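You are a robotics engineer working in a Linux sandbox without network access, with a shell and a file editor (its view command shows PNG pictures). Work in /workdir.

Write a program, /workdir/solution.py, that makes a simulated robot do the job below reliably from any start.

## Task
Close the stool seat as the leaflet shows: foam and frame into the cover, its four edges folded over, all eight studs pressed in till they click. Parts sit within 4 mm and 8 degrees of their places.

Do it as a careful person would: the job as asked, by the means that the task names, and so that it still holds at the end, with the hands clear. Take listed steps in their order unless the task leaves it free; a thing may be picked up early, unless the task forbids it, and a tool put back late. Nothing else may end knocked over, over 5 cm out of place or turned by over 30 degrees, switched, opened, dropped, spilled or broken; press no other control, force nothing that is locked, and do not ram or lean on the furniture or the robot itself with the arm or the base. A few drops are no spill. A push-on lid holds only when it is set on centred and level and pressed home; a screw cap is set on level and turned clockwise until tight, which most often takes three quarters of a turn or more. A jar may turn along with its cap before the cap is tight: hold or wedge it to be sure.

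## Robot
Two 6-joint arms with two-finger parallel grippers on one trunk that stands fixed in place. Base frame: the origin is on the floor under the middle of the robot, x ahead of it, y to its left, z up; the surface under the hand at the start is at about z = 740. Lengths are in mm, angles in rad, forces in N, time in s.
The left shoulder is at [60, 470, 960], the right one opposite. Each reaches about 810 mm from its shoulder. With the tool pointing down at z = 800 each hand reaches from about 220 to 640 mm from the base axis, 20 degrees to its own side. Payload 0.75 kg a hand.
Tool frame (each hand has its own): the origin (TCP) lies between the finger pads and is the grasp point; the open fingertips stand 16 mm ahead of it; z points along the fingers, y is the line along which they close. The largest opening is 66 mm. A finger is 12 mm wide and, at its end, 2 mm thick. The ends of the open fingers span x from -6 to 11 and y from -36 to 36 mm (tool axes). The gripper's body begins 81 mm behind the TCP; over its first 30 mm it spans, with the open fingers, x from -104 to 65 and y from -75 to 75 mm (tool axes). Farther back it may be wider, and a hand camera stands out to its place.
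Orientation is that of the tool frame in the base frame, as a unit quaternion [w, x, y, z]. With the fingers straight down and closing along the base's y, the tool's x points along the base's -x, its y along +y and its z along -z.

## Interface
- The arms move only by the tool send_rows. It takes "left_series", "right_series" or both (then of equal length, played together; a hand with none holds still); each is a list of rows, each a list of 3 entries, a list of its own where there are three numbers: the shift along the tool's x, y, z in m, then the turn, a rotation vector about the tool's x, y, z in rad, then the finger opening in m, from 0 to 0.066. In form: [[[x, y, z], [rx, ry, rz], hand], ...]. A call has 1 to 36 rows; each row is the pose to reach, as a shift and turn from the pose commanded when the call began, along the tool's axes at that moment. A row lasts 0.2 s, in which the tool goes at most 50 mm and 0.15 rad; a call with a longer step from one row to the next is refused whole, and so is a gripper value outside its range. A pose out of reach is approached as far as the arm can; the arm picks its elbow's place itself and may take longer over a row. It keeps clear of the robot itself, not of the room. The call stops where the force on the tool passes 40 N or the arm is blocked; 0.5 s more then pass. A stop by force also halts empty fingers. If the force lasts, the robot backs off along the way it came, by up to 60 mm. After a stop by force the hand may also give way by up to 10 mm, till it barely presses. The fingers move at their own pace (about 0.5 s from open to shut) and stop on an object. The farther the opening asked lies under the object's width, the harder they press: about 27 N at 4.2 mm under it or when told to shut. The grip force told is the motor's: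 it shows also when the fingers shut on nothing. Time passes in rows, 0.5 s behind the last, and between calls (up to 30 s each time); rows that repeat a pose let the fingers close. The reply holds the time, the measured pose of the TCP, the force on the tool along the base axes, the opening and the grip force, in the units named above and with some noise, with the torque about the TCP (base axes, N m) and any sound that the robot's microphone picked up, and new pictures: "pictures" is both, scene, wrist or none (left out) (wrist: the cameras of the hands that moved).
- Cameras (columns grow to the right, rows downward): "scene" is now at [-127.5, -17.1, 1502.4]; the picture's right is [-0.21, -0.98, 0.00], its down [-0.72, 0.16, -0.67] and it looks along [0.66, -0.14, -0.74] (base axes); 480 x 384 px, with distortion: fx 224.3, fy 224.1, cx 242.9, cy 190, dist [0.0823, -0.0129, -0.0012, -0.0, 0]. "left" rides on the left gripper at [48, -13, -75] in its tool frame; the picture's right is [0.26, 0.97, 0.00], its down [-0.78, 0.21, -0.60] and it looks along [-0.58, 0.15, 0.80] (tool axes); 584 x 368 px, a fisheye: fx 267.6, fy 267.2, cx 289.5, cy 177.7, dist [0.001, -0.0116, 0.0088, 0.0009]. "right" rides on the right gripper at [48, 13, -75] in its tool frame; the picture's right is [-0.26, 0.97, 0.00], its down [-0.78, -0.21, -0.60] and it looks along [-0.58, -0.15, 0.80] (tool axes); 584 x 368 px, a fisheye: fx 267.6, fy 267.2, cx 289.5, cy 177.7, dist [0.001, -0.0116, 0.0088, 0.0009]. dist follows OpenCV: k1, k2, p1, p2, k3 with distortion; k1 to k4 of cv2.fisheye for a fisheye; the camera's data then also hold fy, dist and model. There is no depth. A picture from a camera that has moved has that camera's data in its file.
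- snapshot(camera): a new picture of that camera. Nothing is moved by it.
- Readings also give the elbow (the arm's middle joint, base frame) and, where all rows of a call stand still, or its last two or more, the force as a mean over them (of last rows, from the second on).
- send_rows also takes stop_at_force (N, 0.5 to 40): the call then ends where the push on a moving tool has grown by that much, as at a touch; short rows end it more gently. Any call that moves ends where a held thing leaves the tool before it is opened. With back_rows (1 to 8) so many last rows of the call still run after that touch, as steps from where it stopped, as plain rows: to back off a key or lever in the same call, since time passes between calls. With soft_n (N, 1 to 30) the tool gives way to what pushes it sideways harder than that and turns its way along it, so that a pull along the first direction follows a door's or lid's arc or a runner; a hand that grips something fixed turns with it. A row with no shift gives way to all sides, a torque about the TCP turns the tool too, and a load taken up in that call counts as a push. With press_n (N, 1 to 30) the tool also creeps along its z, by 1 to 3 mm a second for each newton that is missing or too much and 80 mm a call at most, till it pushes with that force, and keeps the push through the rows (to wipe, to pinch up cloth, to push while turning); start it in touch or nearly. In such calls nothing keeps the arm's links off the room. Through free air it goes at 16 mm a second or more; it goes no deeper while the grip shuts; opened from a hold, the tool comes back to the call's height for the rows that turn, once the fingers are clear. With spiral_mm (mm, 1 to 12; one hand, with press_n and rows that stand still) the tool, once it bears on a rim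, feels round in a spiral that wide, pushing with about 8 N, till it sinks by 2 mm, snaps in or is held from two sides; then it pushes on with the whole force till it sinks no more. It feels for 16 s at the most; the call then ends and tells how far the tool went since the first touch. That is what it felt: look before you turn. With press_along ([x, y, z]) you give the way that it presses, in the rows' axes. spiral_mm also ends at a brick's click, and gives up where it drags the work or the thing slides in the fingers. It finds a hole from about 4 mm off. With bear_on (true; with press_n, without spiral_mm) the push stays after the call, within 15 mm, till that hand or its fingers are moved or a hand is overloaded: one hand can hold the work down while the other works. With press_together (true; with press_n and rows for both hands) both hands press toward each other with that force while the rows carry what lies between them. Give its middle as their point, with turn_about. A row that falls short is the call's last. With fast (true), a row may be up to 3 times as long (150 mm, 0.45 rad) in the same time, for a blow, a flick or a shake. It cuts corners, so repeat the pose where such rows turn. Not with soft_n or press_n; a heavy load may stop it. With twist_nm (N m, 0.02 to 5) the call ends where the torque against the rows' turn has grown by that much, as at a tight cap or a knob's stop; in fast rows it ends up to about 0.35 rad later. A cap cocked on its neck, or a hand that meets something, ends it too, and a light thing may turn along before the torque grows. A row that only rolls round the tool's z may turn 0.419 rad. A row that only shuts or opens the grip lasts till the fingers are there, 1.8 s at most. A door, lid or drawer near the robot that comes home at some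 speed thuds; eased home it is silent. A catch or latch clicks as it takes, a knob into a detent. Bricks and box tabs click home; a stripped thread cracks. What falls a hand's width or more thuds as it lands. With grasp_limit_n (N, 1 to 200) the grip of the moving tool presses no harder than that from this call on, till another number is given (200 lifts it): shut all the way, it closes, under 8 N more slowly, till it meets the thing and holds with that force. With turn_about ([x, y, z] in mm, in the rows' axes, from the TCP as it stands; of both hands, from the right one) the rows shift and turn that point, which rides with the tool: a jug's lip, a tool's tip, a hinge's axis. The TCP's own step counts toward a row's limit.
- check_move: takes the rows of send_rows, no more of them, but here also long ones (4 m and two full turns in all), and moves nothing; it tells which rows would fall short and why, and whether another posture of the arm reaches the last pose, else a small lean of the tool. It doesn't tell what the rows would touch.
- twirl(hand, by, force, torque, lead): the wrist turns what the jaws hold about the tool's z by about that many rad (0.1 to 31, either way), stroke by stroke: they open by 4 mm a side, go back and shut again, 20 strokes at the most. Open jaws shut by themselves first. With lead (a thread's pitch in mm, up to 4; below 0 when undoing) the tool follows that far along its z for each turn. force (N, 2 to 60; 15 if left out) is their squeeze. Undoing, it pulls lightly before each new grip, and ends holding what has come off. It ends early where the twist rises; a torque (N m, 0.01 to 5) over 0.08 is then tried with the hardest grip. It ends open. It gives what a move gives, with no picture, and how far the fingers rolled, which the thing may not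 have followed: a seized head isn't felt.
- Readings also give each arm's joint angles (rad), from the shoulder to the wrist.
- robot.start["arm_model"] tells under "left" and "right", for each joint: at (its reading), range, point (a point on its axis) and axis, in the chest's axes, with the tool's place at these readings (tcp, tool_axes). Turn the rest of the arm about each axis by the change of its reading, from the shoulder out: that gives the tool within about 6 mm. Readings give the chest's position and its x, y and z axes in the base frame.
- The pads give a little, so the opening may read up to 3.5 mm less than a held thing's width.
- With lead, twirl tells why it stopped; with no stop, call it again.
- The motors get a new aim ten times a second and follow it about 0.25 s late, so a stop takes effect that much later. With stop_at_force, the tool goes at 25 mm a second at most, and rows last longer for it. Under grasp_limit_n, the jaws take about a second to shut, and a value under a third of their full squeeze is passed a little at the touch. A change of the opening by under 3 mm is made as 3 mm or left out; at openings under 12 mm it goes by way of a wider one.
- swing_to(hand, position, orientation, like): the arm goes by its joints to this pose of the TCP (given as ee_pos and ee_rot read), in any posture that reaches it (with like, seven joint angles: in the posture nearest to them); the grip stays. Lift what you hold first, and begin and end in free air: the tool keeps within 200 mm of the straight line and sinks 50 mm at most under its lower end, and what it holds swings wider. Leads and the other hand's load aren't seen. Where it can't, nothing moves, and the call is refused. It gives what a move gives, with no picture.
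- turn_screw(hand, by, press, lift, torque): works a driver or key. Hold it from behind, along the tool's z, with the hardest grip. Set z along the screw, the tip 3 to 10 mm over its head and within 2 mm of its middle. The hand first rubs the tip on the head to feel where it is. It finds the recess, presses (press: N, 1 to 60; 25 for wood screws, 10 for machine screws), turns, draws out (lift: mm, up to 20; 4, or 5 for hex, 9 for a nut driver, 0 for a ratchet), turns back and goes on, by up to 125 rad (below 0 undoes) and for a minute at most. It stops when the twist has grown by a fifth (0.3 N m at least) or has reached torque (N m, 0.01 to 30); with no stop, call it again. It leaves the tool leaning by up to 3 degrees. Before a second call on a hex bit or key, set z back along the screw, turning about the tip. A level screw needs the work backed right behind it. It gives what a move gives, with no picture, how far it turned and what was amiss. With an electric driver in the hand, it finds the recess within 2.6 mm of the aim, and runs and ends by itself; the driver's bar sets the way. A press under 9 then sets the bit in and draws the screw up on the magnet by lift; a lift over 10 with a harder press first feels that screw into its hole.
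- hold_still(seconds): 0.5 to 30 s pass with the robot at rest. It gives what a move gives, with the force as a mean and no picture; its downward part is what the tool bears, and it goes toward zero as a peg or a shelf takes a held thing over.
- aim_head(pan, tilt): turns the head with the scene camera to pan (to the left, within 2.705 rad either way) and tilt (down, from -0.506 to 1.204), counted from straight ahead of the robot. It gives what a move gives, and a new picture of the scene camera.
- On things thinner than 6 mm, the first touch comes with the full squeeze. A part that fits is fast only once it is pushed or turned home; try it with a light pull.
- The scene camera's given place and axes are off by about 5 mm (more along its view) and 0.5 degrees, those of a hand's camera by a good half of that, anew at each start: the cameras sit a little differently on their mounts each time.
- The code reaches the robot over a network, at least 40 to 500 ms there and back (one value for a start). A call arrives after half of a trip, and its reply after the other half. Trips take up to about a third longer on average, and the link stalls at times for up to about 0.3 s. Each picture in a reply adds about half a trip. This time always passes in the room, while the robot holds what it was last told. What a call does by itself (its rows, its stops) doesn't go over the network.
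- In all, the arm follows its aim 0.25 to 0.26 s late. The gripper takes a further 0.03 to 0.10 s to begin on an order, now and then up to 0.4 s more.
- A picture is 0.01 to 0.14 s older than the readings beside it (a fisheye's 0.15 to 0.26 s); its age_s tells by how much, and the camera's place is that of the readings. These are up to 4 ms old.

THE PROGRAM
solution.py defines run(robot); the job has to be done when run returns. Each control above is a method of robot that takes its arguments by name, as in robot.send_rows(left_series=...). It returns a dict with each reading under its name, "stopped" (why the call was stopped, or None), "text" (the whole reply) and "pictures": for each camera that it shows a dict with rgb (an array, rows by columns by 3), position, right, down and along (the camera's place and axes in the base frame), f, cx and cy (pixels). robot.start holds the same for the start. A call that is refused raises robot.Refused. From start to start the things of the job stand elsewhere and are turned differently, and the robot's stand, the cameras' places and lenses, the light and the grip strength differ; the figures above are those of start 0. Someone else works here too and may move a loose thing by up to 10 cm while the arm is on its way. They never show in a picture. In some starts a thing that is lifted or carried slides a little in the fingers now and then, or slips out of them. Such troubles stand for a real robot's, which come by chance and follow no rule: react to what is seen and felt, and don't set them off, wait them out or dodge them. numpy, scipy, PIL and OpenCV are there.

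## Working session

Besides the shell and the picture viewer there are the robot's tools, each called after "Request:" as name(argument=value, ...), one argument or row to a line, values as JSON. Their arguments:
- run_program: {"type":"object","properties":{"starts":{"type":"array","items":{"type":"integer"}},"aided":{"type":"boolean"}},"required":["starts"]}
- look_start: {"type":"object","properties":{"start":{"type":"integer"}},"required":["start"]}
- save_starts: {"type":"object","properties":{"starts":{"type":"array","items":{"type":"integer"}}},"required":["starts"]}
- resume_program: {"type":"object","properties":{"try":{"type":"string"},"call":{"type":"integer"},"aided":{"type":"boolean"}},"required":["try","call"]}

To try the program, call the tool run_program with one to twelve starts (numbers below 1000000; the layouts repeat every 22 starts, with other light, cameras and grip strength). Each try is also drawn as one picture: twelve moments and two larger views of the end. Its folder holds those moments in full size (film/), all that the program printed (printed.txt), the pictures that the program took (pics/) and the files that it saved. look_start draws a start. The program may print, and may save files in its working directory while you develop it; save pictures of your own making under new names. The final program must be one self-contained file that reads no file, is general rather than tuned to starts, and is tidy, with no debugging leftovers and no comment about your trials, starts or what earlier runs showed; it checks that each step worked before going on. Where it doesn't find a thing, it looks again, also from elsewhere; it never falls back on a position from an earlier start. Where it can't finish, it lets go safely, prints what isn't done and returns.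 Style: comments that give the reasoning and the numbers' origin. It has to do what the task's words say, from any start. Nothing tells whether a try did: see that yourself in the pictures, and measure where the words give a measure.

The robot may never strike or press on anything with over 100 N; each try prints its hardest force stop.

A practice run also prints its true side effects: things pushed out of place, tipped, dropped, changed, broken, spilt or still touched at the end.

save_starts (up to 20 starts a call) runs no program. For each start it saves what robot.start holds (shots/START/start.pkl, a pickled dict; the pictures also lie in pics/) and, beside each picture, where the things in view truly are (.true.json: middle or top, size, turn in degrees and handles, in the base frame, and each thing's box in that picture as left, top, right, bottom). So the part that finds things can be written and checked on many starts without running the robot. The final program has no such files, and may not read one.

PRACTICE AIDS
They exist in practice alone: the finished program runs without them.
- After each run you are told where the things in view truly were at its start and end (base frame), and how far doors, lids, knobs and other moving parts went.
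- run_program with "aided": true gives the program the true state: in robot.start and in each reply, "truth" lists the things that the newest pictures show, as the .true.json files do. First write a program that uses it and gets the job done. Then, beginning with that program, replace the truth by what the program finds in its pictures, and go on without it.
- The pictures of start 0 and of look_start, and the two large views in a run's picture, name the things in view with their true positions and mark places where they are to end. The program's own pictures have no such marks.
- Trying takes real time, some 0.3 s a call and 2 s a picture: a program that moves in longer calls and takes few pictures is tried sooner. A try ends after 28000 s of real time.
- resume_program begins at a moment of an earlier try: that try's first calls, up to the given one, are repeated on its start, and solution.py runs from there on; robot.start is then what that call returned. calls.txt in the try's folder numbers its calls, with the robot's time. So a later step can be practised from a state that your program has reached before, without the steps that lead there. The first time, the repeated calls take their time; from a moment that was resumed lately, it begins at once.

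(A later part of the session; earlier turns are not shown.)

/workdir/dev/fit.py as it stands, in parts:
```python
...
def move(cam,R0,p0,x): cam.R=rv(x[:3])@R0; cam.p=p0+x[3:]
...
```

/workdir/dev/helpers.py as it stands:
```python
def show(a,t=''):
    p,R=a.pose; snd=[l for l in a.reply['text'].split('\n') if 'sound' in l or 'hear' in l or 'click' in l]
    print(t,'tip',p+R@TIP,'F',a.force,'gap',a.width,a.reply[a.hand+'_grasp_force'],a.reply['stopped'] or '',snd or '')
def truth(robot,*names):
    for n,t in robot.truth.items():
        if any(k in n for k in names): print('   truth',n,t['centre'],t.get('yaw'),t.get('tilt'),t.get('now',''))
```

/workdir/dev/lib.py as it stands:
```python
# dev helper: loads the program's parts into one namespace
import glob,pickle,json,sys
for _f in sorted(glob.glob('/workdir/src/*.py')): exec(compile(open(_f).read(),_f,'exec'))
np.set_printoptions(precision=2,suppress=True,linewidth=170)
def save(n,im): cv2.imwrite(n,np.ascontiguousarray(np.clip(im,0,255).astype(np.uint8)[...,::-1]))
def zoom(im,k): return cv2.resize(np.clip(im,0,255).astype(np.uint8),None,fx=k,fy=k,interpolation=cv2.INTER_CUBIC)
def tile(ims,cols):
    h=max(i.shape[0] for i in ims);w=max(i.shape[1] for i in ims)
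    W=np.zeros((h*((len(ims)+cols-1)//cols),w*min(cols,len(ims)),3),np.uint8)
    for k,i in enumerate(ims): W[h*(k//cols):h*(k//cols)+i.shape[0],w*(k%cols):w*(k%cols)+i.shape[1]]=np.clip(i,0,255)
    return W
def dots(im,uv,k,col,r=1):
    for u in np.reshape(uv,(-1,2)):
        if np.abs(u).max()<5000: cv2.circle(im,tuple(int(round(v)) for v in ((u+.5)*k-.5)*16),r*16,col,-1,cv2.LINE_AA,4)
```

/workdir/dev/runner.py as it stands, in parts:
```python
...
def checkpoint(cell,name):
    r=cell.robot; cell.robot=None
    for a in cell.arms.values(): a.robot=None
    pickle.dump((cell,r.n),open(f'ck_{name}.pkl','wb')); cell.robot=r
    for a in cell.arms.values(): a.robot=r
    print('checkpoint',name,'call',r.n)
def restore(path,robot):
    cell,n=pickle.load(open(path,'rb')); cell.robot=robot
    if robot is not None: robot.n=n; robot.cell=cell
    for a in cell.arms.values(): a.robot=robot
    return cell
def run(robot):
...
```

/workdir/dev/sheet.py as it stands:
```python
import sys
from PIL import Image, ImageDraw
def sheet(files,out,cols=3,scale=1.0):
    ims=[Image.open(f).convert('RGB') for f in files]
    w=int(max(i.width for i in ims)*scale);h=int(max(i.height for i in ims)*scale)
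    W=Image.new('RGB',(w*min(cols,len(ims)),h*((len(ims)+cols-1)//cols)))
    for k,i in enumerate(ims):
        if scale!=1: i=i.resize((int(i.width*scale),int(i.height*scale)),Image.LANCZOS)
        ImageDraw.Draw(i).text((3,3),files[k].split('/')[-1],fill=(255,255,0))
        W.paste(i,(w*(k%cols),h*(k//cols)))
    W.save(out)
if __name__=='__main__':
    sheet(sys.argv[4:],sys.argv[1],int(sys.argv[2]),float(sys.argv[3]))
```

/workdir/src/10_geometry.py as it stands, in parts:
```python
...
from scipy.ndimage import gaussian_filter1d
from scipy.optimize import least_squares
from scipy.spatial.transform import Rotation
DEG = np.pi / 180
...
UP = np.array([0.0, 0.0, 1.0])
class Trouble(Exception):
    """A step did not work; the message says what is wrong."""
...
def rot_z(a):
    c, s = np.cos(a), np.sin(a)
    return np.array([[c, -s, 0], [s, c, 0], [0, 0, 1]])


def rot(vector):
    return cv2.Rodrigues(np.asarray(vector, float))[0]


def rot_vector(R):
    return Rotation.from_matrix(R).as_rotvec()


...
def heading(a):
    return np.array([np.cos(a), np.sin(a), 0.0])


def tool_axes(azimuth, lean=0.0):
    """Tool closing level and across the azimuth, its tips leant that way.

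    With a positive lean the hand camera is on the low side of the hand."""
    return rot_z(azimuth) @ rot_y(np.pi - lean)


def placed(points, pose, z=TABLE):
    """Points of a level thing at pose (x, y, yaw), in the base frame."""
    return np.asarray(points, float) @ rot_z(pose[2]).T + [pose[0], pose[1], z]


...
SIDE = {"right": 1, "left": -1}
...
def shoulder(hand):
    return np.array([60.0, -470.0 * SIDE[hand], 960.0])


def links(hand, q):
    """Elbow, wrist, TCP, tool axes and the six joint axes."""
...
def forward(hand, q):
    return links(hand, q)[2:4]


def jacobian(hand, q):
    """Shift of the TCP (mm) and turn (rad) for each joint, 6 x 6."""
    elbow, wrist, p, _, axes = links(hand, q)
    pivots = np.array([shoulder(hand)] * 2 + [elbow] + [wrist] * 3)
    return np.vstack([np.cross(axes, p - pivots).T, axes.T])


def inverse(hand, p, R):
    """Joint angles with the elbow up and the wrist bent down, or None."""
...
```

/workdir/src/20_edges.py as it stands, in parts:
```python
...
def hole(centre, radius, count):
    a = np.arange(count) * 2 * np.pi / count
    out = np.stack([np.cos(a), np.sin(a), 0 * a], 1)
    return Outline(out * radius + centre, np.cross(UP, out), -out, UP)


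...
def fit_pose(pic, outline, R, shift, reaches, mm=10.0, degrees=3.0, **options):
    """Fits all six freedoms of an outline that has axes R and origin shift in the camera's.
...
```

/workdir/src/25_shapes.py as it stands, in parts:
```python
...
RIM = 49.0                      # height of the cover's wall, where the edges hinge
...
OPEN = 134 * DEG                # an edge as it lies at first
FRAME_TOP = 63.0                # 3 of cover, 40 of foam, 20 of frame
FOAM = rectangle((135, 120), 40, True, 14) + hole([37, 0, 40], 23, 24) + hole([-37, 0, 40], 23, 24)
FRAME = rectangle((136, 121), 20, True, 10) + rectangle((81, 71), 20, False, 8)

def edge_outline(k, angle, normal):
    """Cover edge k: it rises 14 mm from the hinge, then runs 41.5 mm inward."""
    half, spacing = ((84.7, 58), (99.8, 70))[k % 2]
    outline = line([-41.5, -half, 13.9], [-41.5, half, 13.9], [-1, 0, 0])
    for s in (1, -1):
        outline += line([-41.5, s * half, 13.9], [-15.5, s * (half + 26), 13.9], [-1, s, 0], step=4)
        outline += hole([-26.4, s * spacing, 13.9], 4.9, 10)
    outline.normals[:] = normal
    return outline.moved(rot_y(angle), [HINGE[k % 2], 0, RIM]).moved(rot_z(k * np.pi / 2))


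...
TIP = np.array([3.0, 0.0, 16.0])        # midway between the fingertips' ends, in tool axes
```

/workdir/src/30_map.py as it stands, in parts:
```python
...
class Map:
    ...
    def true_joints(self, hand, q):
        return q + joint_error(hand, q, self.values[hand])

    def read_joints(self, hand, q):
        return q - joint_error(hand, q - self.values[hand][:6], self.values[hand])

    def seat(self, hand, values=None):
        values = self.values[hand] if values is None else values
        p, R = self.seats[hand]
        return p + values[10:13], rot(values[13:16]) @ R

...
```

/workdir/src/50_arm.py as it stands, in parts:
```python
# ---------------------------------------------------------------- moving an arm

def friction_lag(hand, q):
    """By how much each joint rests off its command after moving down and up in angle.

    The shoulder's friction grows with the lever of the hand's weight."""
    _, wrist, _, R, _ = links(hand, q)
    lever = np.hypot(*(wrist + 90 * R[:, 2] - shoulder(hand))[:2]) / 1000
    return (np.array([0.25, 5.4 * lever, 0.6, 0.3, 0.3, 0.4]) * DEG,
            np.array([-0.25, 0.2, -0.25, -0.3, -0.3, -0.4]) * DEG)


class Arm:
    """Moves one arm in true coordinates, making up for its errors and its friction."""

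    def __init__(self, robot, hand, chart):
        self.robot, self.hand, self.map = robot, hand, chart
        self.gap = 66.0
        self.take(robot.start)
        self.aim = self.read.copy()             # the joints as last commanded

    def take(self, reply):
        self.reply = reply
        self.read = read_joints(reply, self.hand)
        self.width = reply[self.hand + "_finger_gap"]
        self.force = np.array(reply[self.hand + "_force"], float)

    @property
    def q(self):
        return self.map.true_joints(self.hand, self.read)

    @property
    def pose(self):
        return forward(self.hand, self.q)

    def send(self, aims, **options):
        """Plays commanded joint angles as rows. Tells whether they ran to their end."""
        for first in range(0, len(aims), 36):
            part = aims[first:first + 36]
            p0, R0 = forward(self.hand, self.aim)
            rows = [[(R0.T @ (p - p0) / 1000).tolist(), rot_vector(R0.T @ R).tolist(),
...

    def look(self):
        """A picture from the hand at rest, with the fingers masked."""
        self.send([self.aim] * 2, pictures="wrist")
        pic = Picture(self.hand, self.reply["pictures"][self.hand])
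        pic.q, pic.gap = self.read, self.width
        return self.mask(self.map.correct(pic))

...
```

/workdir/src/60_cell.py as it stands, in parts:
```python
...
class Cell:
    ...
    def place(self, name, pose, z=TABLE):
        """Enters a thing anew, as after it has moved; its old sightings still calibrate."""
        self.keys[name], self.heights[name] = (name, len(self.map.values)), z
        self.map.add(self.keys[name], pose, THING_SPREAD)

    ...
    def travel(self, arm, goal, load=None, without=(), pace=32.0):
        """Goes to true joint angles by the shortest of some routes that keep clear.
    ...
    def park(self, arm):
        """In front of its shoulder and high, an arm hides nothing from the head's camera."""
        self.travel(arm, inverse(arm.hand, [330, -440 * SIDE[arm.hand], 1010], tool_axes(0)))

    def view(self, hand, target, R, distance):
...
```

```bash
cd /workdir && cat > dev/exp.py <<'E'
def experiment(robot):
    c=restore('/workdir/runs/009_start3/ck_survey.pkl',robot); rng=np.random.default_rng(1)
    for h in SIDE:
        a=c.arms[h]; s=SIDE[h]
        def sync():
            p,R=forward(h,a.aim); x,y,z,w=Rotation.from_matrix(R).as_quat()
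            a.take(robot.swing_to(hand=h,position=p.tolist(),orientation=[w,x,y,z],like=np.insert(a.aim,2,0).tolist()))
        for P,az,lean in (((300,-100*s,900),50,30),((490,-60*s,900),40,30),((400,50*s,900),0,28),((350,-330*s,900),-60,0)):
            R=tool_axes(az*s*DEG,lean*DEG); P=np.array(P,float)
            q=inverse(h,P,R); c.travel(a,q); sync(); q=c.map.read_joints(h,q); P,R=forward(h,q)
            print(h,q/DEG)
            for sg in (1,-1):
                d=sg*np.array([1.5,4,2.5,2,2,2])*DEG
                a.send([q-d*k for k in (.5,1,1,1,.75,.5,.25,.1,0)]); print('  lag',sg,(a.read-q)/DEG)
            way=np.sign(inverse(h,P-5*UP,R)-q); way[way==0]=1
            down,up=friction_lag(h,q); band=(down-up)*1.1+.5*DEG
            aim=q-np.where(way>0,up,down)
            for k in range(4):
                a.send([aim-way*band]*3+[aim-way*.5*DEG,aim-way*.25*DEG,aim]+[aim]); print('  err',forward(h,a.read)[0]-P,(a.read-q)/DEG); aim=aim+(q-a.read)*(1 if k==0 else .7)
            lag=a.read-a.aim
            for dz in (4,8,12,16):
                a.send([inverse(h,P-z*UP,R)-lag for z in (dz-2,dz)]); print('  down',dz,forward(h,a.read)[0]-P+dz*UP)
        c.park(a)
E
```

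```text
(no output)
```

Request:
resume_program(
  try="009_start3",
  call=41,
)

```text
start 3: the program ran to its end; ended at 158 s after 30 calls; force stops 0; side effects: none; picture: runs/012_start3/film.png
truly, at the start (base frame, mm): sewn seat cover middle [394.0, -57.0, 764.0], turned -101.0 degrees; cored foam cushion middle [360.0, 262.0, 760.0], turned -4.0 degrees; webbed stool frame middle [344.0, -415.0, 750.0], turned -2.0 degrees; seat stud middle [689.0, 220.0, 754.0], turned -39.0 degrees; seat stud middle [613.0, 215.0, 754.0], turned -160.0 degrees; seat stud middle [614.0, 292.0, 754.0], turned -133.0 degrees; seat stud middle [554.0, 158.0, 754.0], turned -42.0 degrees; seat stud middle [692.0, -342.0, 754.0], turned 0.0 degrees; seat stud middle [621.0, -356.0, 754.0], turned -108.0 degrees; seat stud middle [606.0, -290.0, 754.0], turned -31.0 degrees; right cover edge middle [365.0, -215.0, 790.0], turned to 132.0 degrees (shut 0.0, open 140.0); notched rail middle [418.0, 785.0, 764.0], turned -90.0 degrees; front cover edge middle [251.0, -30.0, 790.0], turned to 132.0 degrees (shut 0.0, open 140.0); back cover edge middle [537.0, -84.0, 790.0], turned to 132.0 degrees (shut 0.0, open 140.0); long cleat middle [353.0, 872.0, 746.0], turned -90.0 degrees; stud block middle [546.0, -360.0, 752.0], turned -90.0 degrees
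truly, at the end (base frame, mm): sewn seat cover middle [394.0, -57.0, 764.0], turned -101.0 degrees; cored foam cushion middle [360.0, 262.0, 760.0], turned -4.0 degrees; webbed stool frame middle [344.0, -415.0, 750.0], turned -2.0 degrees; seat stud middle [689.0, 220.0, 754.0], turned -39.0 degrees; seat stud middle [613.0, 215.0, 754.0], turned -160.0 degrees; seat stud middle [614.0, 292.0, 754.0], turned -133.0 degrees; seat stud middle [554.0, 158.0, 754.0], turned -42.0 degrees; seat stud middle [692.0, -342.0, 754.0], turned 0.0 degrees; seat stud middle [621.0, -356.0, 754.0], turned -108.0 degrees; seat stud middle [606.0, -290.0, 754.0], turned -31.0 degrees; left cover edge middle [424.0, 101.0, 790.0], turned to 132.0 degrees (shut 0.0, open 140.0); front cover edge middle [251.0, -30.0, 790.0], turned to 132.0 degrees (shut 0.0, open 140.0); back cover edge middle [537.0, -84.0, 790.0], turned to 132.0 degrees (shut 0.0, open 140.0); right cover edge middle [365.0, -215.0, 790.0], turned to 132.0 degrees (shut 0.0, open 140.0); stud block middle [546.0, 300.0, 752.0], turned -90.0 degrees; leaflet middle [729.0, -29.0, 873.0], turned -94.0 degrees
truly, parts that move: right cover edge turns from 0 (shut) to 140 (open) degrees: 132 at the start, 132 to 132 on the way, 132 at the end; front cover edge turns from 0 (shut) to 140 (open) degrees: 132 at the start, 132 to 132 on the way, 132 at the end; back cover edge turns from 0 (shut) to 140 (open) degrees: 132 at the start, 132 to 132 on the way, 132 at the end; left cover edge turns from 0 (shut) to 140 (open) degrees: 132 at the start, 132 to 132 on the way, 132 at the end
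right [ 58.4    7.3  118.81  -8.57  24.8   13.94]
  lag 1 [-0.35  0.12 -0.18  0.38  0.01 -0.36]
  lag -1 [ 0.15  2.04  0.6   0.1   0.39 -0.13]
  err [-1.07 -0.72 -0.69] [ 0.16 -0.11  0.34 -0.55 -0.23  0.78]
  err [0.32 0.17 1.12] [-0.11 -0.09 -0.13  0.48  0.16 -0.53]
  err [0.33 0.65 0.14] [-0.01  0.12 -0.22  0.14  0.16 -0.25]
  err [-0.25 -1.41 -0.58] [-0.08 -0.1   0.22  0.08  0.02  0.04]
  down 4 [0.07 0.58 0.12]
  down 8 [0.14 1.29 0.23]
  down 12 [-0.89  0.84 -0.34]
  down 16 [-0.77  1.9  -0.38]
right [43.69 32.63 78.08 -1.14 39.57  2.6 ]
  lag 1 [-0.22  0.23  0.11 -0.24 -0.27 -0.08]
  lag -1 [-0.03  2.61  0.87  0.33  0.47 -0.2 ]
  err [-0.12 -2.35 -2.58] [-0.12  0.04  0.31 -0.18  0.04  0.09]
  err [ 0.08 -0.27 -0.77] [-0.07 -0.03  0.26  0.23 -0.37 -0.08]
  err [-1.05 -1.51 -1.85] [ 0.06 -0.11  0.5  -0.45 -0.18  0.32]
  err [1.02 1.27 1.26] [-0.08  0.21 -0.61  0.46  0.37 -0.42]
  down 4 [ 1.49 -0.75  0.22]
  down 8 [ 1.44 -0.88  1.05]
  down 12 [ 1.36 -1.07  1.23]
  down 16 [ 1.16 -0.87 -0.16]
right [ 63.98  52.66  40.45 -23.51  75.78  64.83]
  lag 1 [-0.14  0.33  0.65  0.12 -0.18 -0.03]
  lag -1 [ 0.09  3.2  -0.23  0.41  0.55 -0.26]
  err [-1.59 -0.48 -5.  ] [ 0.08  0.56 -0.24  0.17  0.42  0.08]
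Traceback (most recent call last):
  File "/workdir/dev/runner.py", line 29, in run
    exec(open('/workdir/dev/helpers.py').read(),ns); exec(compile(open('/workdir/dev/exp.py').read(),'exp.py','exec'),ns); ns['experiment'](r)
                                                                                                                           ~~~~~~~~~~~~~~~~^^^
  File "exp.py", line 19, in experiment
  File "/workdir/src/50_arm.py", line 43, in send
    self.take(self.robot.send_rows(**{self.hand + "_series": rows}, **options))
              ~~~~~~~~~~~~~~~~~~~~^^^^^^^^^^^^^^^^^^^^^^^^^^^^^^^^^^^^^^^^^^^^
  File "/workdir/dev/runner.py", line 13, in call
    r=f(**k); s.n+=1; s.note(r); s.log.append(dict(n=s.n,call=name,args=k,reply=r,tag=s.tag,aims={h:a.aim.copy() for h,a in s.cell.arms.items()} if s.cell else None)); return r
Refused: row 1 steps farther than a row can; nothing moved
calls 70 real 27 s
```

```bash
cd /workdir && cat > dev/exp.py <<'E'
def experiment(robot):
    c=restore('/workdir/runs/009_start3/ck_survey.pkl',robot); rng=np.random.default_rng(1)
    h='right'; a=c.arms[h]; s=1
    def sync():
        p,R=forward(h,a.aim); x,y,z,w=Rotation.from_matrix(R).as_quat()
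        a.take(robot.swing_to(hand=h,position=p.tolist(),orientation=[w,x,y,z],like=np.insert(a.aim,2,0).tolist()))
    P=np.array([450,-80,900.]); R=tool_axes(40*DEG,25*DEG); q=inverse(h,P,R); c.travel(a,q); sync(); q=a.aim.copy(); P,R=forward(h,q)
    way=np.sign(inverse(h,P-5*UP,R)-q); print(q/DEG,way)
    band=np.array([.8,3.2,1.3,1,1,1])*DEG
    V={'fast':[.5,1,1,1,.5,.2,0],'slow':[.5,1,1,1]+list(np.linspace(1,0,16)),'slowend':[.5,1,1,1,.6,.3,.2,.15,.1,.075,.05,.025,0,0,0],
       'dither':[.5,1,1,0,-.5,-.5,0,.5,.5,0,-.35,-.35,0,.3,.3,0,-.2,-.2,0]}
    for n,v in V.items():
        for k in range(6):
            a.send([q-way*band*x for x in v]); e=forward(h,a.read)[0]-P; l=(a.read-q)/DEG
            a.send([q]*2); print(n,e,l,forward(h,a.read)[0]-P-e)
    for k in range(6):
        a.send([inverse(h,P+z*UP,R) for z in (20,40,40,40,30,20,15,10,7,4,2,0)]); print('vertical',forward(h,a.read)[0]-P,(a.read-q)/DEG)
    print(a.reply['text'])
E
```

```text
(no output)
```

Request:
resume_program(
  try="009_start3",
  call=41,
)

```text
start 3: the program ran to its end; ended at 241 s after 56 calls; force stops 0; side effects: none; picture: runs/013_start3/film.png
truly, at the start (base frame, mm): sewn seat cover middle [394.0, -57.0, 764.0], turned -101.0 degrees; cored foam cushion middle [360.0, 262.0, 760.0], turned -4.0 degrees; webbed stool frame middle [344.0, -415.0, 750.0], turned -2.0 degrees; seat stud middle [689.0, 220.0, 754.0], turned -39.0 degrees; seat stud middle [613.0, 215.0, 754.0], turned -160.0 degrees; seat stud middle [614.0, 292.0, 754.0], turned -133.0 degrees; seat stud middle [554.0, 158.0, 754.0], turned -42.0 degrees; seat stud middle [692.0, -342.0, 754.0], turned 0.0 degrees; seat stud middle [621.0, -356.0, 754.0], turned -108.0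 degrees; seat stud middle [606.0, -290.0, 754.0], turned -31.0 degrees; right cover edge middle [365.0, -215.0, 790.0], turned to 132.0 degrees (shut 0.0, open 140.0); notched rail middle [418.0, 785.0, 764.0], turned -90.0 degrees; front cover edge middle [251.0, -30.0, 790.0], turned to 132.0 degrees (shut 0.0, open 140.0); back cover edge middle [537.0, -84.0, 790.0], turned to 132.0 degrees (shut 0.0, open 140.0); long cleat middle [353.0, 872.0, 746.0], turned -90.0 degrees; stud block middle [546.0, -360.0, 752.0], turned -90.0 degrees
truly, at the end (base frame, mm): sewn seat cover middle [394.0, -57.0, 764.0], turned -101.0 degrees; cored foam cushion middle [360.0, 262.0, 760.0], turned -4.0 degrees; webbed stool frame middle [344.0, -415.0, 750.0], turned -2.0 degrees; seat stud middle [689.0, 220.0, 754.0], turned -39.0 degrees; seat stud middle [613.0, 215.0, 754.0], turned -160.0 degrees; seat stud middle [614.0, 292.0, 754.0], turned -133.0 degrees; seat stud middle [554.0, 158.0, 754.0], turned -42.0 degrees; seat stud middle [692.0, -342.0, 754.0], turned 0.0 degrees; seat stud middle [621.0, -356.0, 754.0], turned -108.0 degrees; seat stud middle [606.0, -290.0, 754.0], turned -31.0 degrees; back cover edge middle [537.0, -84.0, 790.0], turned to 132.0 degrees (shut 0.0, open 140.0); right cover edge middle [365.0, -215.0, 790.0], turned to 132.0 degrees (shut 0.0, open 140.0); left cover edge middle [424.0, 101.0, 790.0], turned to 132.0 degrees (shut 0.0, open 140.0); front cover edge middle [251.0, -30.0, 790.0], turned to 132.0 degrees (shut 0.0, open 140.0); leaflet middle [729.0, -29.0, 873.0], turned -94.0 degrees; stud block middle [546.0, -360.0, 752.0], turned -90.0 degrees
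truly, parts that move: right cover edge turns from 0 (shut) to 140 (open) degrees: 132 at the start, 132 to 132 on the way, 132 at the end; front cover edge turns from 0 (shut) to 140 (open) degrees: 132 at the start, 132 to 132 on the way, 132 at the end; back cover edge turns from 0 (shut) to 140 (open) degrees: 132 at the start, 132 to 132 on the way, 132 at the end; left cover edge turns from 0 (shut) to 140 (open) degrees: 132 at the start, 132 to 132 on the way, 132 at the end
 [-0.07 -0.46 -0.83]
slow [-0.56 -0.67 -2.72] [-0.03  0.21  0.09  0.1   0.07 -0.09] [-0.38 -0.09 -1.3 ]
slow [-1.33 -0.07 -3.62] [ 0.04  0.34  0.    0.23  0.2  -0.15] [-0.1 -0.1 -0.3]
slow [-1.36 -0.19 -3.7 ] [ 0.03  0.3   0.12  0.23  0.06 -0.37] [-0.4 -0.3 -0.5]
slowend [-1.44 -0.98 -3.22] [0.04 0.22 0.1  0.   0.31 0.03] [-0.02 -0.02 -0.4 ]
slowend [-1.94 -0.87 -6.  ] [ 0.03  0.48  0.17  0.23  0.21 -0.09] [ 0.09 -0.01 -0.09]
slowend [-1.83 -0.66 -5.32] [ 0.03  0.35  0.32  0.23 -0.07 -0.09] [-0.02 -0.11 -0.19]
slowend [-1.84 -1.05 -4.44] [ 0.08  0.29  0.22 -0.07  0.21  0.26] [-0.01 -0.01 -0.19]
slowend [-1.23 -0.48 -3.41] [ 0.07  0.25  0.13 -0.04  0.09 -0.09] [-0.1  -0.1  -0.29]
slowend [-0.74  0.01 -3.33] [ 0.05  0.3   0.07  0.01 -0.05 -0.15] [-0.09 -0.19 -0.39]
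dither [ -2.94  -2.97 -14.51] [ 0.02  1.24  0.32 -0.06  0.38  0.03] [0.51 0.61 0.3 ]
dither [ -4.16  -2.77 -15.62] [0.09 1.3  0.38 0.1  0.48 0.14] [0.4  0.31 0.2 ]
dither [ -2.68  -2.79 -14.9 ] [-0.03  1.35  0.19  0.1   0.45 -0.15] [0.4  0.4  0.39]
dither [ -2.25  -2.88 -15.4 ] [ 0.03  1.38  0.3  -0.28  0.19  0.26] [-0.   0.1  0.1]
dither [ -3.76  -3.58 -16.69] [-0.01  1.39  0.42  0.11  0.47  0.03] [0.29 0.39 0.3 ]
dither [ -2.33  -2.99 -14.91] [-0.03  1.35  0.23 -0.04  0.36  0.14] [0.52 0.52 0.58]
vertical [-0.68 -0.9  -3.4 ] [ 0.    0.28  0.07 -0.06  0.15  0.14]
vertical [-0.58 -0.71 -2.9 ] [ 0.01  0.29 -0.04 -0.06  0.27  0.14]
vertical [-0.56 -0.69 -2.7 ] [ 0.01  0.27 -0.06 -0.06  0.3   0.14]
vertical [-1.63 -1.47 -3.82] [ 0.03  0.13  0.42 -0.05 -0.02  0.14]
vertical [-0.76 -0.5  -2.61] [ 0.04  0.26 -0.04 -0.05  0.28  0.14]
vertical [-0.76 -0.4  -3.1 ] [ 0.04  0.3  -0.   -0.05  0.18  0.14]
time_s: 240.5
left_ee_pos: [324.4, 437.3, 1017.6]
left_ee_rot: [0.001, -0.021, 1.0, -0.023]
left_force: [0.6, -0.1, 0.1]
left_wrist_torque: [-0.03, -0.03, 0.01]
left_finger_gap: 66.0
left_grasp_force: 0.1
left_joint angles: [0.091, -0.298, 0.0, 2.026, 0.045, 1.407, 0.124]
left_elbow: [29.0, 473.0, 1264.2]
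right_ee_pos: [449.9, -79.0, 903.8]
right_ee_rot: [0.203, -0.347, 0.912, 0.082]
right_force: [2.1, 1.7, 4.6]
right_wrist_torque: [-0.19, 0.25, -0.03]
right_finger_gap: 66.0
right_grasp_force: 0.0
right_joint angles: [0.794, 0.473, 0.0, 1.492, -0.031, 0.735, 0.084]
right_elbow: [193.1, -335.0, 1199.9]
right joints allow a turn about the tool's z of: [2.967, -3.142]
chest position: [0.2, 0.0, 959.9]
chest axes: [[1.0, 0.0, 0.0], [0.0, 1.0, 0.0], [0.0, 0.0, 1.0]]
head pan, tilt: [0.0, 0.848]
calls 97 real 69 s
```

```bash
cd /workdir && python - <<'E'
s=open('/workdir/src/50_arm.py').read()
tail=s[s.index('    def look(self):'):]
s='''# ---------------------------------------------------------------- moving an arm

def friction_lag(hand, q, way):
    """By how much each joint rests off its command after moving that way (+1, -1).

    Measured in free air. The shoulder's friction grows with the lever of the hand's weight."""
    _, wrist, _, R, _ = links(hand, q)
    lever = np.hypot(*(wrist + 90 * R[:, 2] - shoulder(hand))[:2]) / 1000
    falling = np.array([0.17, 0.2 + 4.7 * lever, 0.65, 0.2, 0.4, 0.2])
    rising = np.array([-0.17, 0.25, -0.05, -0.2, -0.1, -0.2])
    return (rising + falling + way * (rising - falling)) / 2 * DEG


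class Arm:
    """Moves one arm in true coordinates, making up for its errors and its friction."""

    def __init__(self, robot, hand, chart):
        self.robot, self.hand, self.map = robot, hand, chart
        self.gap = 66.0
        self.take(robot.start)
        self.aim = self.read.copy()     # the joints as last commanded
        self.way = np.zeros(6)          # how each joint last moved
        self.sag = np.zeros(6)          # lag beyond the friction's, as under a load

    def take(self, reply):
        self.reply = reply
        self.read = read_joints(reply, self.hand)
        self.width = reply[self.hand + "_finger_gap"]
        self.force = np.array(reply[self.hand + "_force"], float)

    @property
    def q(self):
        return self.map.true_joints(self.hand, self.read)

    @property
    def pose(self):
        return forward(self.hand, self.q)

    def send(self, aims, **options):
        """Plays commanded joint angles as rows. Tells whether they ran to their end."""
        steps = []
        for a, b in zip([self.aim] + aims, aims):       # a row may go 50 mm and 0.15 rad
            (p0, R0), (p1, R1) = forward(self.hand, a), forward(self.hand, b)
            size = max(np.linalg.norm(p1 - p0) / 45, np.linalg.norm(rot_vector(R0.T @ R1)) / 0.135)
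            steps += list(np.linspace(a, b, int(size) + 2)[1:])
        for first in range(0, len(steps), 36):
            part = steps[first:first + 36]
            p0, R0 = forward(self.hand, self.aim)
            rows = [[(R0.T @ (p - p0) / 1000).tolist(), rot_vector(R0.T @ R).tolist(),
                     float(self.gap) / 1000] for p, R in (forward(self.hand, a) for a in part)]
            self.take(self.robot.send_rows(**{self.hand + "_series": rows}, **options))
            if self.reply["stopped"]:
                self.aim = self.read.copy()
                return False
            self.aim = part[-1].copy()
        return True

    def resync(self):
        """Rows count from the last command, which is known for sure only after a swing."""
        p, R = forward(self.hand, self.aim)
        x, y, z, w = Rotation.from_matrix(R).as_quat()
        self.take(self.robot.swing_to(hand=self.hand, position=p.tolist(), orientation=[w, x, y, z],
                                      like=np.insert(self.aim, 2, 0).tolist()))
        self.sag[:] = 0

    def grip(self, gap, **options):
        self.gap = gap
        self.send([self.aim] * 3, **options)
        return self.width

    def follow(self, path, pace=28.0, free=True, **options):
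        """Leads the joints along a path of true angles, at `pace` mm a row.

        A joint stays put while its command lies within its friction band, so each
        command stands at that end of the band towards which the joint is to move.
        What lag is left in free air is made up for in the next move."""
        goals = np.array([self.read] + [self.map.read_joints(self.hand, q) for q in path])
        moves = np.array([jacobian(self.hand, (a + b) / 2) @ (b - a) for a, b in zip(goals, goals[1:])])
        lengths = np.maximum(np.linalg.norm(moves[:, :3], axis=1), 330 * np.linalg.norm(moves[:, 3:], axis=1))
        along = np.r_[0, np.cumsum(lengths + 1e-6)]
        count = int(along[-1] / pace) + 1
        speeds = np.r_[0.35, 0.7, np.ones(count - 1), 0.7, 0.35] if along[-1] > 12 else np.ones(count)
        before, aim, aims = self.read, self.aim, []
        for s in np.cumsum(speeds) / speeds.sum() * along[-1]:
            goal = np.array([np.interp(s, along, g) for g in goals.T])
            moving = np.abs(goal - before) > 0.03 * DEG
            self.way = np.where(moving, np.sign(goal - before), self.way)
            before = np.where(moving, goal, before)
            aim = np.where(moving, goal - friction_lag(self.hand, goal, self.way) - self.sag, aim)
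            aims.append(aim)
        moved = np.abs(aim - self.aim) > 1e-9
        done = self.send(aims, **options)
        if done and free:
            lag = self.read - self.aim - friction_lag(self.hand, self.read, self.way)
            self.sag += moved * (0.3 if along[-1] > 100 else 0.7) * (lag - self.sag)
        return done

    def straight(self, p, R=None):
        """The joint path on which the TCP goes straight to a pose."""
        p0, R0 = self.pose
        turn = np.zeros(3) if R is None else rot_vector(R @ R0.T)
        count = int(max(np.linalg.norm(p - p0) / 10, np.linalg.norm(turn) / 0.06)) + 1
        path = [inverse(self.hand, p0 + (p - p0) * s, rot(turn * s) @ R0)
                for s in np.linspace(0, 1, count + 1)[1:]]
        if any(q is None for q in path):
            raise Trouble("a straight move leaves the arm's reach")
        return path

    def go(self, p, R=None, pace=15.0, **options):
        return self.follow(self.straight(p, R), pace, **options)

    def settle(self, p, R, within=1.0, point=TIP, lever=80.0, tries=5):
        """Corrects in free air until a point of the tool is that near its place.

        A turn counts as the shift at the lever's end. Joints are moved on the way
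        they last went, where that will do, since turning one back is less exact."""
        for _ in range(tries):
            now, axes = self.pose
            miss = np.r_[p + R @ point - now - axes @ point, lever * rot_vector(R @ axes.T)]
            if np.linalg.norm(miss * [1, 1, 0.6, 0.6, 0.6, 0.6]) < within:
                break
            J = jacobian(self.hand, self.q)
            J = np.vstack([J[:3] + np.cross(J[3:].T, axes @ point).T, lever * J[3:]]) * DEG
            way = np.where(self.way == 0, 1, self.way)
            costs = np.diag(np.r_[np.full(6, 0.4), 1.5, 4, 2.5, 1.2, 1.2, 0.8])
            on_back = nnls(np.vstack([np.c_[J * way, -J * way], costs]), np.r_[miss, np.zeros(12)])[0]
            self.follow([self.q + way * (on_back[:6] - on_back[6:]) * DEG], 6)

    def reach(self, p, R, pace=15.0, **options):
        self.go(p, R, pace)
        self.settle(p, R, **options)

'''+tail
open('/workdir/src/50_arm.py','w').write(s)
s=open('/workdir/src/10_geometry.py').read().replace("import least_squares","import least_squares, nnls"); open('/workdir/src/10_geometry.py','w').write(s)
s=open('/workdir/src/60_cell.py').read().replace("""[330, -440 * SIDE[arm.hand], 1010], tool_axes(0)))""","""[330, -440 * SIDE[arm.hand], 1010], tool_axes(0)))
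        arm.resync()"""); open('/workdir/src/60_cell.py','w').write(s)
s=open('/workdir/dev/runner.py').read().replace("""    for a in cell.arms.values(): a.robot=robot
    return""","""    for a in cell.arms.values():
        a.robot=robot
        if not hasattr(a,'way'): a.way=np.zeros(6); a.sag=np.zeros(6)
    return"""); open('/workdir/dev/runner.py','w').write(s)
E
cat > dev/exp.py <<'E'
def experiment(robot):
    c=restore('/workdir/runs/011_start3/ck_foam.pkl',robot); del c.keys['foam']
    for a in c.arms.values(): a.resync()
    a=c.arms['right']; f=c.pose('frame').copy(); cv=c.pose('cover').copy()
    R=tool_axes(f[2],0); p=placed([0,-96,5],f)-R@TIP
    c.travel(a,inverse('right',p+70*UP,R)); show(a,'over'); a.look()
    a.reach(p+25*UP,R); show(a,'near'); print(p+R@TIP); a.go(p,R,5); show(a,'in')
    a.grip(0); show(a,'grip'); a.look()
    held=a.pose
    for z in (10,20,35,50,100):
        a.go(p+z*UP,R,pace=6); show(a,'lift'); robot.snapshot(camera='scene'); truth(robot,'frame')
    a.look()
    robot.hold_still(seconds=5); robot.snapshot(camera='scene'); truth(robot,'frame')
    checkpoint(c,'lifted')
E
```

```text
(no output)
```

Request:
resume_program(
  try="011_start3",
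  call=85,
  aided=true,
)

```text
start 3: the program ran to its end; ended at 197 s after 23 calls; force stops 0; side effects: wseat frame is still touched; picture: runs/014_start3/film.png
truly, at the start (base frame, mm): sewn seat cover middle [394.0, -57.0, 764.0], turned -101.0 degrees; cored foam cushion middle [360.0, 262.0, 760.0], turned -4.0 degrees; webbed stool frame middle [344.0, -415.0, 750.0], turned -2.0 degrees; seat stud middle [689.0, 220.0, 754.0], turned -39.0 degrees; seat stud middle [613.0, 215.0, 754.0], turned -160.0 degrees; seat stud middle [614.0, 292.0, 754.0], turned -133.0 degrees; seat stud middle [554.0, 158.0, 754.0], turned -42.0 degrees; seat stud middle [692.0, -342.0, 754.0], turned 0.0 degrees; seat stud middle [621.0, -356.0, 754.0], turned -108.0 degrees; seat stud middle [606.0, -290.0, 754.0], turned -31.0 degrees; right cover edge middle [365.0, -215.0, 790.0], turned to 132.0 degrees (shut 0.0, open 140.0); notched rail middle [418.0, 785.0, 764.0], turned -90.0 degrees; front cover edge middle [251.0, -30.0, 790.0], turned to 132.0 degrees (shut 0.0, open 140.0); back cover edge middle [537.0, -84.0, 790.0], turned to 132.0 degrees (shut 0.0, open 140.0); long cleat middle [353.0, 872.0, 746.0], turned -90.0 degrees; stud block middle [546.0, -360.0, 752.0], turned -90.0 degrees
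truly, at the end (base frame, mm): sewn seat cover middle [395.0, -58.0, 764.0], turned -101.0 degrees; cored foam cushion middle [396.0, -56.0, 764.0], turned 79.0 degrees; webbed stool frame middle [344.0, -415.0, 849.0], turned -2.0 degrees; seat stud middle [689.0, 220.0, 754.0], turned -39.0 degrees; seat stud middle [613.0, 215.0, 754.0], turned -160.0 degrees; seat stud middle [614.0, 292.0, 754.0], turned -133.0 degrees; seat stud middle [554.0, 158.0, 754.0], turned -42.0 degrees; seat stud middle [692.0, -342.0, 754.0], turned 0.0 degrees; seat stud middle [621.0, -356.0, 754.0], turned -108.0 degrees; seat stud middle [606.0, -290.0, 754.0], turned -31.0 degrees; stud block middle [546.0, -360.0, 752.0], turned -90.0 degrees; right cover edge middle [366.0, -216.0, 790.0], turned to 132.1 degrees (shut 0.0, open 140.0); stud block middle [546.0, 300.0, 752.0], turned -90.0 degrees; left cover edge middle [425.0, 100.0, 790.0], turned to 132.1 degrees (shut 0.0, open 140.0); notched rail middle [418.0, 785.0, 764.0], turned -90.0 degrees
truly, parts that move: right cover edge turns from 0 (shut) to 140 (open) degrees: 132 at the start, 132 to 132.1 on the way, 132.1 at the end; front cover edge turns from 0 (shut) to 140 (open) degrees: 132 at the start, 132 to 132.1 on the way, 132.1 at the end; back cover edge turns from 0 (shut) to 140 (open) degrees: 132 at the start, 132 to 132.1 on the way, 132.1 at the end; left cover edge turns from 0 (shut) to 140 (open) degrees: 132 at the start, 132 to 132.1 on the way, 132.1 at the end
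over tip [ 345.45 -512.05  816.26] F [2.  0.6 5.3] gap 66.0 0.1  
near tip [ 343.39 -510.76  769.58] F [-1.2  1.4 -6.2] gap 66.0 0.0  
[ 343.54 -511.44  745.  ]
in tip [ 344.98 -512.8   745.74] F [ 2.1 -0.7  4.9] gap 66.0 0.0  
grip tip [ 344.85 -512.65  745.58] F [-0.3 -0.6  5.8] gap 49.5 25.6  
lift tip [ 338.11 -510.01  750.19] F [  3.3  -0.6 -13. ] gap 49.5 24.5  
   truth webbed stool frame [337.0, -412.0, 754.0] -2.0 1 
lift tip [ 343.8  -511.7   763.73] F [ -0.3  -0.4 -14.6] gap 49.5 24.8  
   truth webbed stool frame [343.0, -414.0, 767.0] -2.0 1 
lift tip [ 342.38 -510.46  778.7 ] F [  5.3  -0.8 -12.9] gap 49.5 25.3  
   truth webbed stool frame [341.0, -412.0, 781.0] -2.0 1 
lift tip [ 344.87 -510.74  796.  ] F [  0.6   1.1 -13.1] gap 49.5 25.1  
   truth webbed stool frame [344.0, -413.0, 799.0] -2.0 2 
lift tip [ 342.71 -512.55  844.87] F [ -0.3  -0.3 -12.1] gap 49.5 25.2  
   truth webbed stool frame [342.0, -415.0, 847.0] -2.0 2 
   truth webbed stool frame [344.0, -415.0, 849.0] -2.0 2 
checkpoint lifted call 108
calls 108 real 24 s
```

```bash
cd /workdir && ls runs/014_start3/pics runs/011_start3/pics | grep png | tr '\n' ' '; python dev/sheet.py view/a.png 3 1 $(ls runs/014_start3/pics/*right.png | tail -3) $(ls runs/011_start3/pics/*left.png | tail -5) $(ls runs/014_start3/pics/*scene.png | tail -1)
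```

```text
061_left.png 068_left.png 072_left.png 073_scene.png 081_left.png 082_scene.png 106_left.png 108_scene.png 110_scene.png 114_right.png 121_right.png 123_scene.png 125_scene.png 127_scene.png 129_scene.png 131_scene.png 132_right.png 134_scene.png 
```

View /workdir/view/a.png

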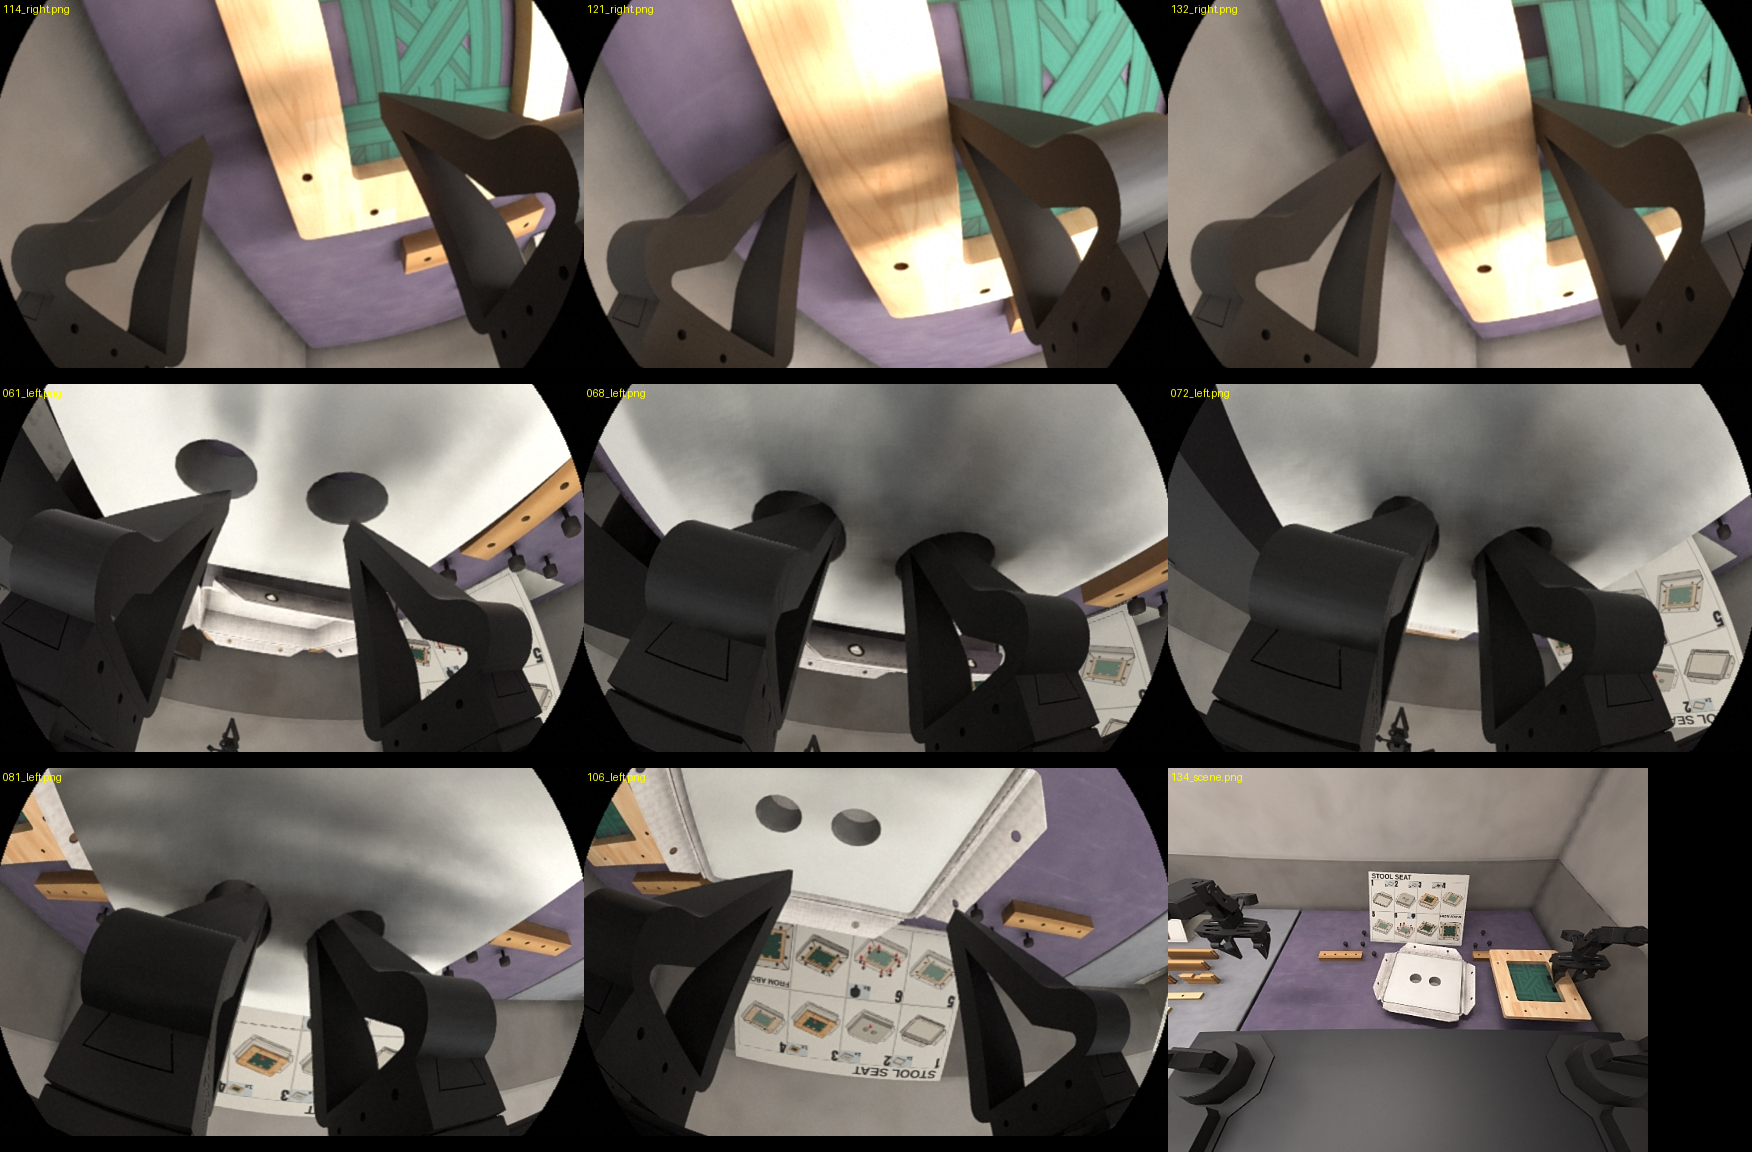

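```bash
cd /workdir && python - <<'E'
s=open('/workdir/src/25_shapes.py').read()
s=s.replace('''

def edge_outline''','''HOLES = np.array([(x * a, y * b, 0.0) for x, y in ((117, 58), (70, 102)) for a in (1, -1) for b in (1, -1)])
FRAME_NEAR = sum((hole(centre + 20 * UP, 3.4, 8) for centre in HOLES), FRAME)


def edge_outline''').replace("FRAME_TOP = 63.0                # 3 of","FRAME_TOP = 64.0                # 4 of")
open('/workdir/src/25_shapes.py','w').write(s)
E
cat > dev/exp.py <<'E'
def experiment(robot):
    c=restore('/workdir/runs/011_start3/ck_foam.pkl',robot); del c.keys['foam']
    for a in c.arms.values(): a.resync()
    a=c.arms['right']; f=c.pose('frame').copy(); cv=c.pose('cover').copy()
    R=tool_axes(f[2],0); p=placed([0,-96,8],f)-R@TIP
    c.travel(a,inverse('right',p+60*UP,R)); a.reach(p+25*UP,R); a.go(p,R,5,free=False); show(a,'in')
    a.grip(0); p0,R0=a.pose; held=[R0.T@rot_z(f[2]),R0.T@(np.r_[f[:2],TABLE]-p0)]
    def inhand():
        pic=a.look(); sp,sR=c.map.seat('right')
        fit=fit_pose(pic,FRAME_NEAR,sR.T@held[0],sR.T@(held[1]-sp),(16,10,6,4,2,2),mm=3,degrees=1.5)
        held[:]=sR@fit.R,sp+sR@fit.shift; p,R=a.pose; A=R@held[0]
        print('held',fit.count,fit.share,p+R@held[1]+10*A[:,2],np.arctan2(A[1,0],A[0,0])/DEG,A[:2,2]/DEG); robot.snapshot(camera='scene'); truth(robot,'frame')
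    inhand(); a.go(p+30*UP,R,6); a.go(p+110*UP,R); inhand()
    def tool(z):
        A=rot_z(cv[2]-np.pi); R=A@held[0].T; return np.r_[cv[:2],z]-R@held[1],R
    a.go(*tool(850),pace=20); inhand()
    for z in (815,796):
        a.reach(*tool(z),pace=6,point=held[1],lever=170,within=1.2); p,R=a.pose; print(z,p+R@held[1],cv)
    inhand()
    for z in (792,788,784,781):
        a.go(*tool(z),pace=3,free=False); p,R=a.pose; print(z,p+R@held[1],a.force)
    inhand()
    a.grip(60); a.go(a.pose[0]+100*UP); a.grip(66); a.look(); robot.snapshot(camera='scene'); truth(robot,'frame','foam','seat cover')
    checkpoint(c,'frame')
    # fold the right edge with shut fingers along an arc
    k=0 if np.sin(cv[2])<0 else 2; out=heading(cv[2]+k*np.pi/2); piv=placed([0,0,RIM],cv)+141*out
    az=np.arctan2(-out[1],-out[0]); R=tool_axes(az,28*DEG); a.grip(0)
    def at(o,u): return piv+o*out+u*UP-R@TIP
    c.travel(a,inverse('right',at(52,50),R)); a.reach(at(44,8),R); show(a,'behind')
    for o,u in ((36,16),(29,24),(19,31),(6,33),(-8,29),(-18,24),(-22,19)):
        a.go(at(o,u),R,5,free=False); show(a,(o,u)); robot.snapshot(camera='scene'); truth(robot,'right cover')
    a.go(a.pose[0]+100*UP); a.grip(66); a.look()
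    robot.hold_still(seconds=10); robot.snapshot(camera='scene'); truth(robot,'cover','frame')
    checkpoint(c,'flap')
E
```

```text
(no output)
```

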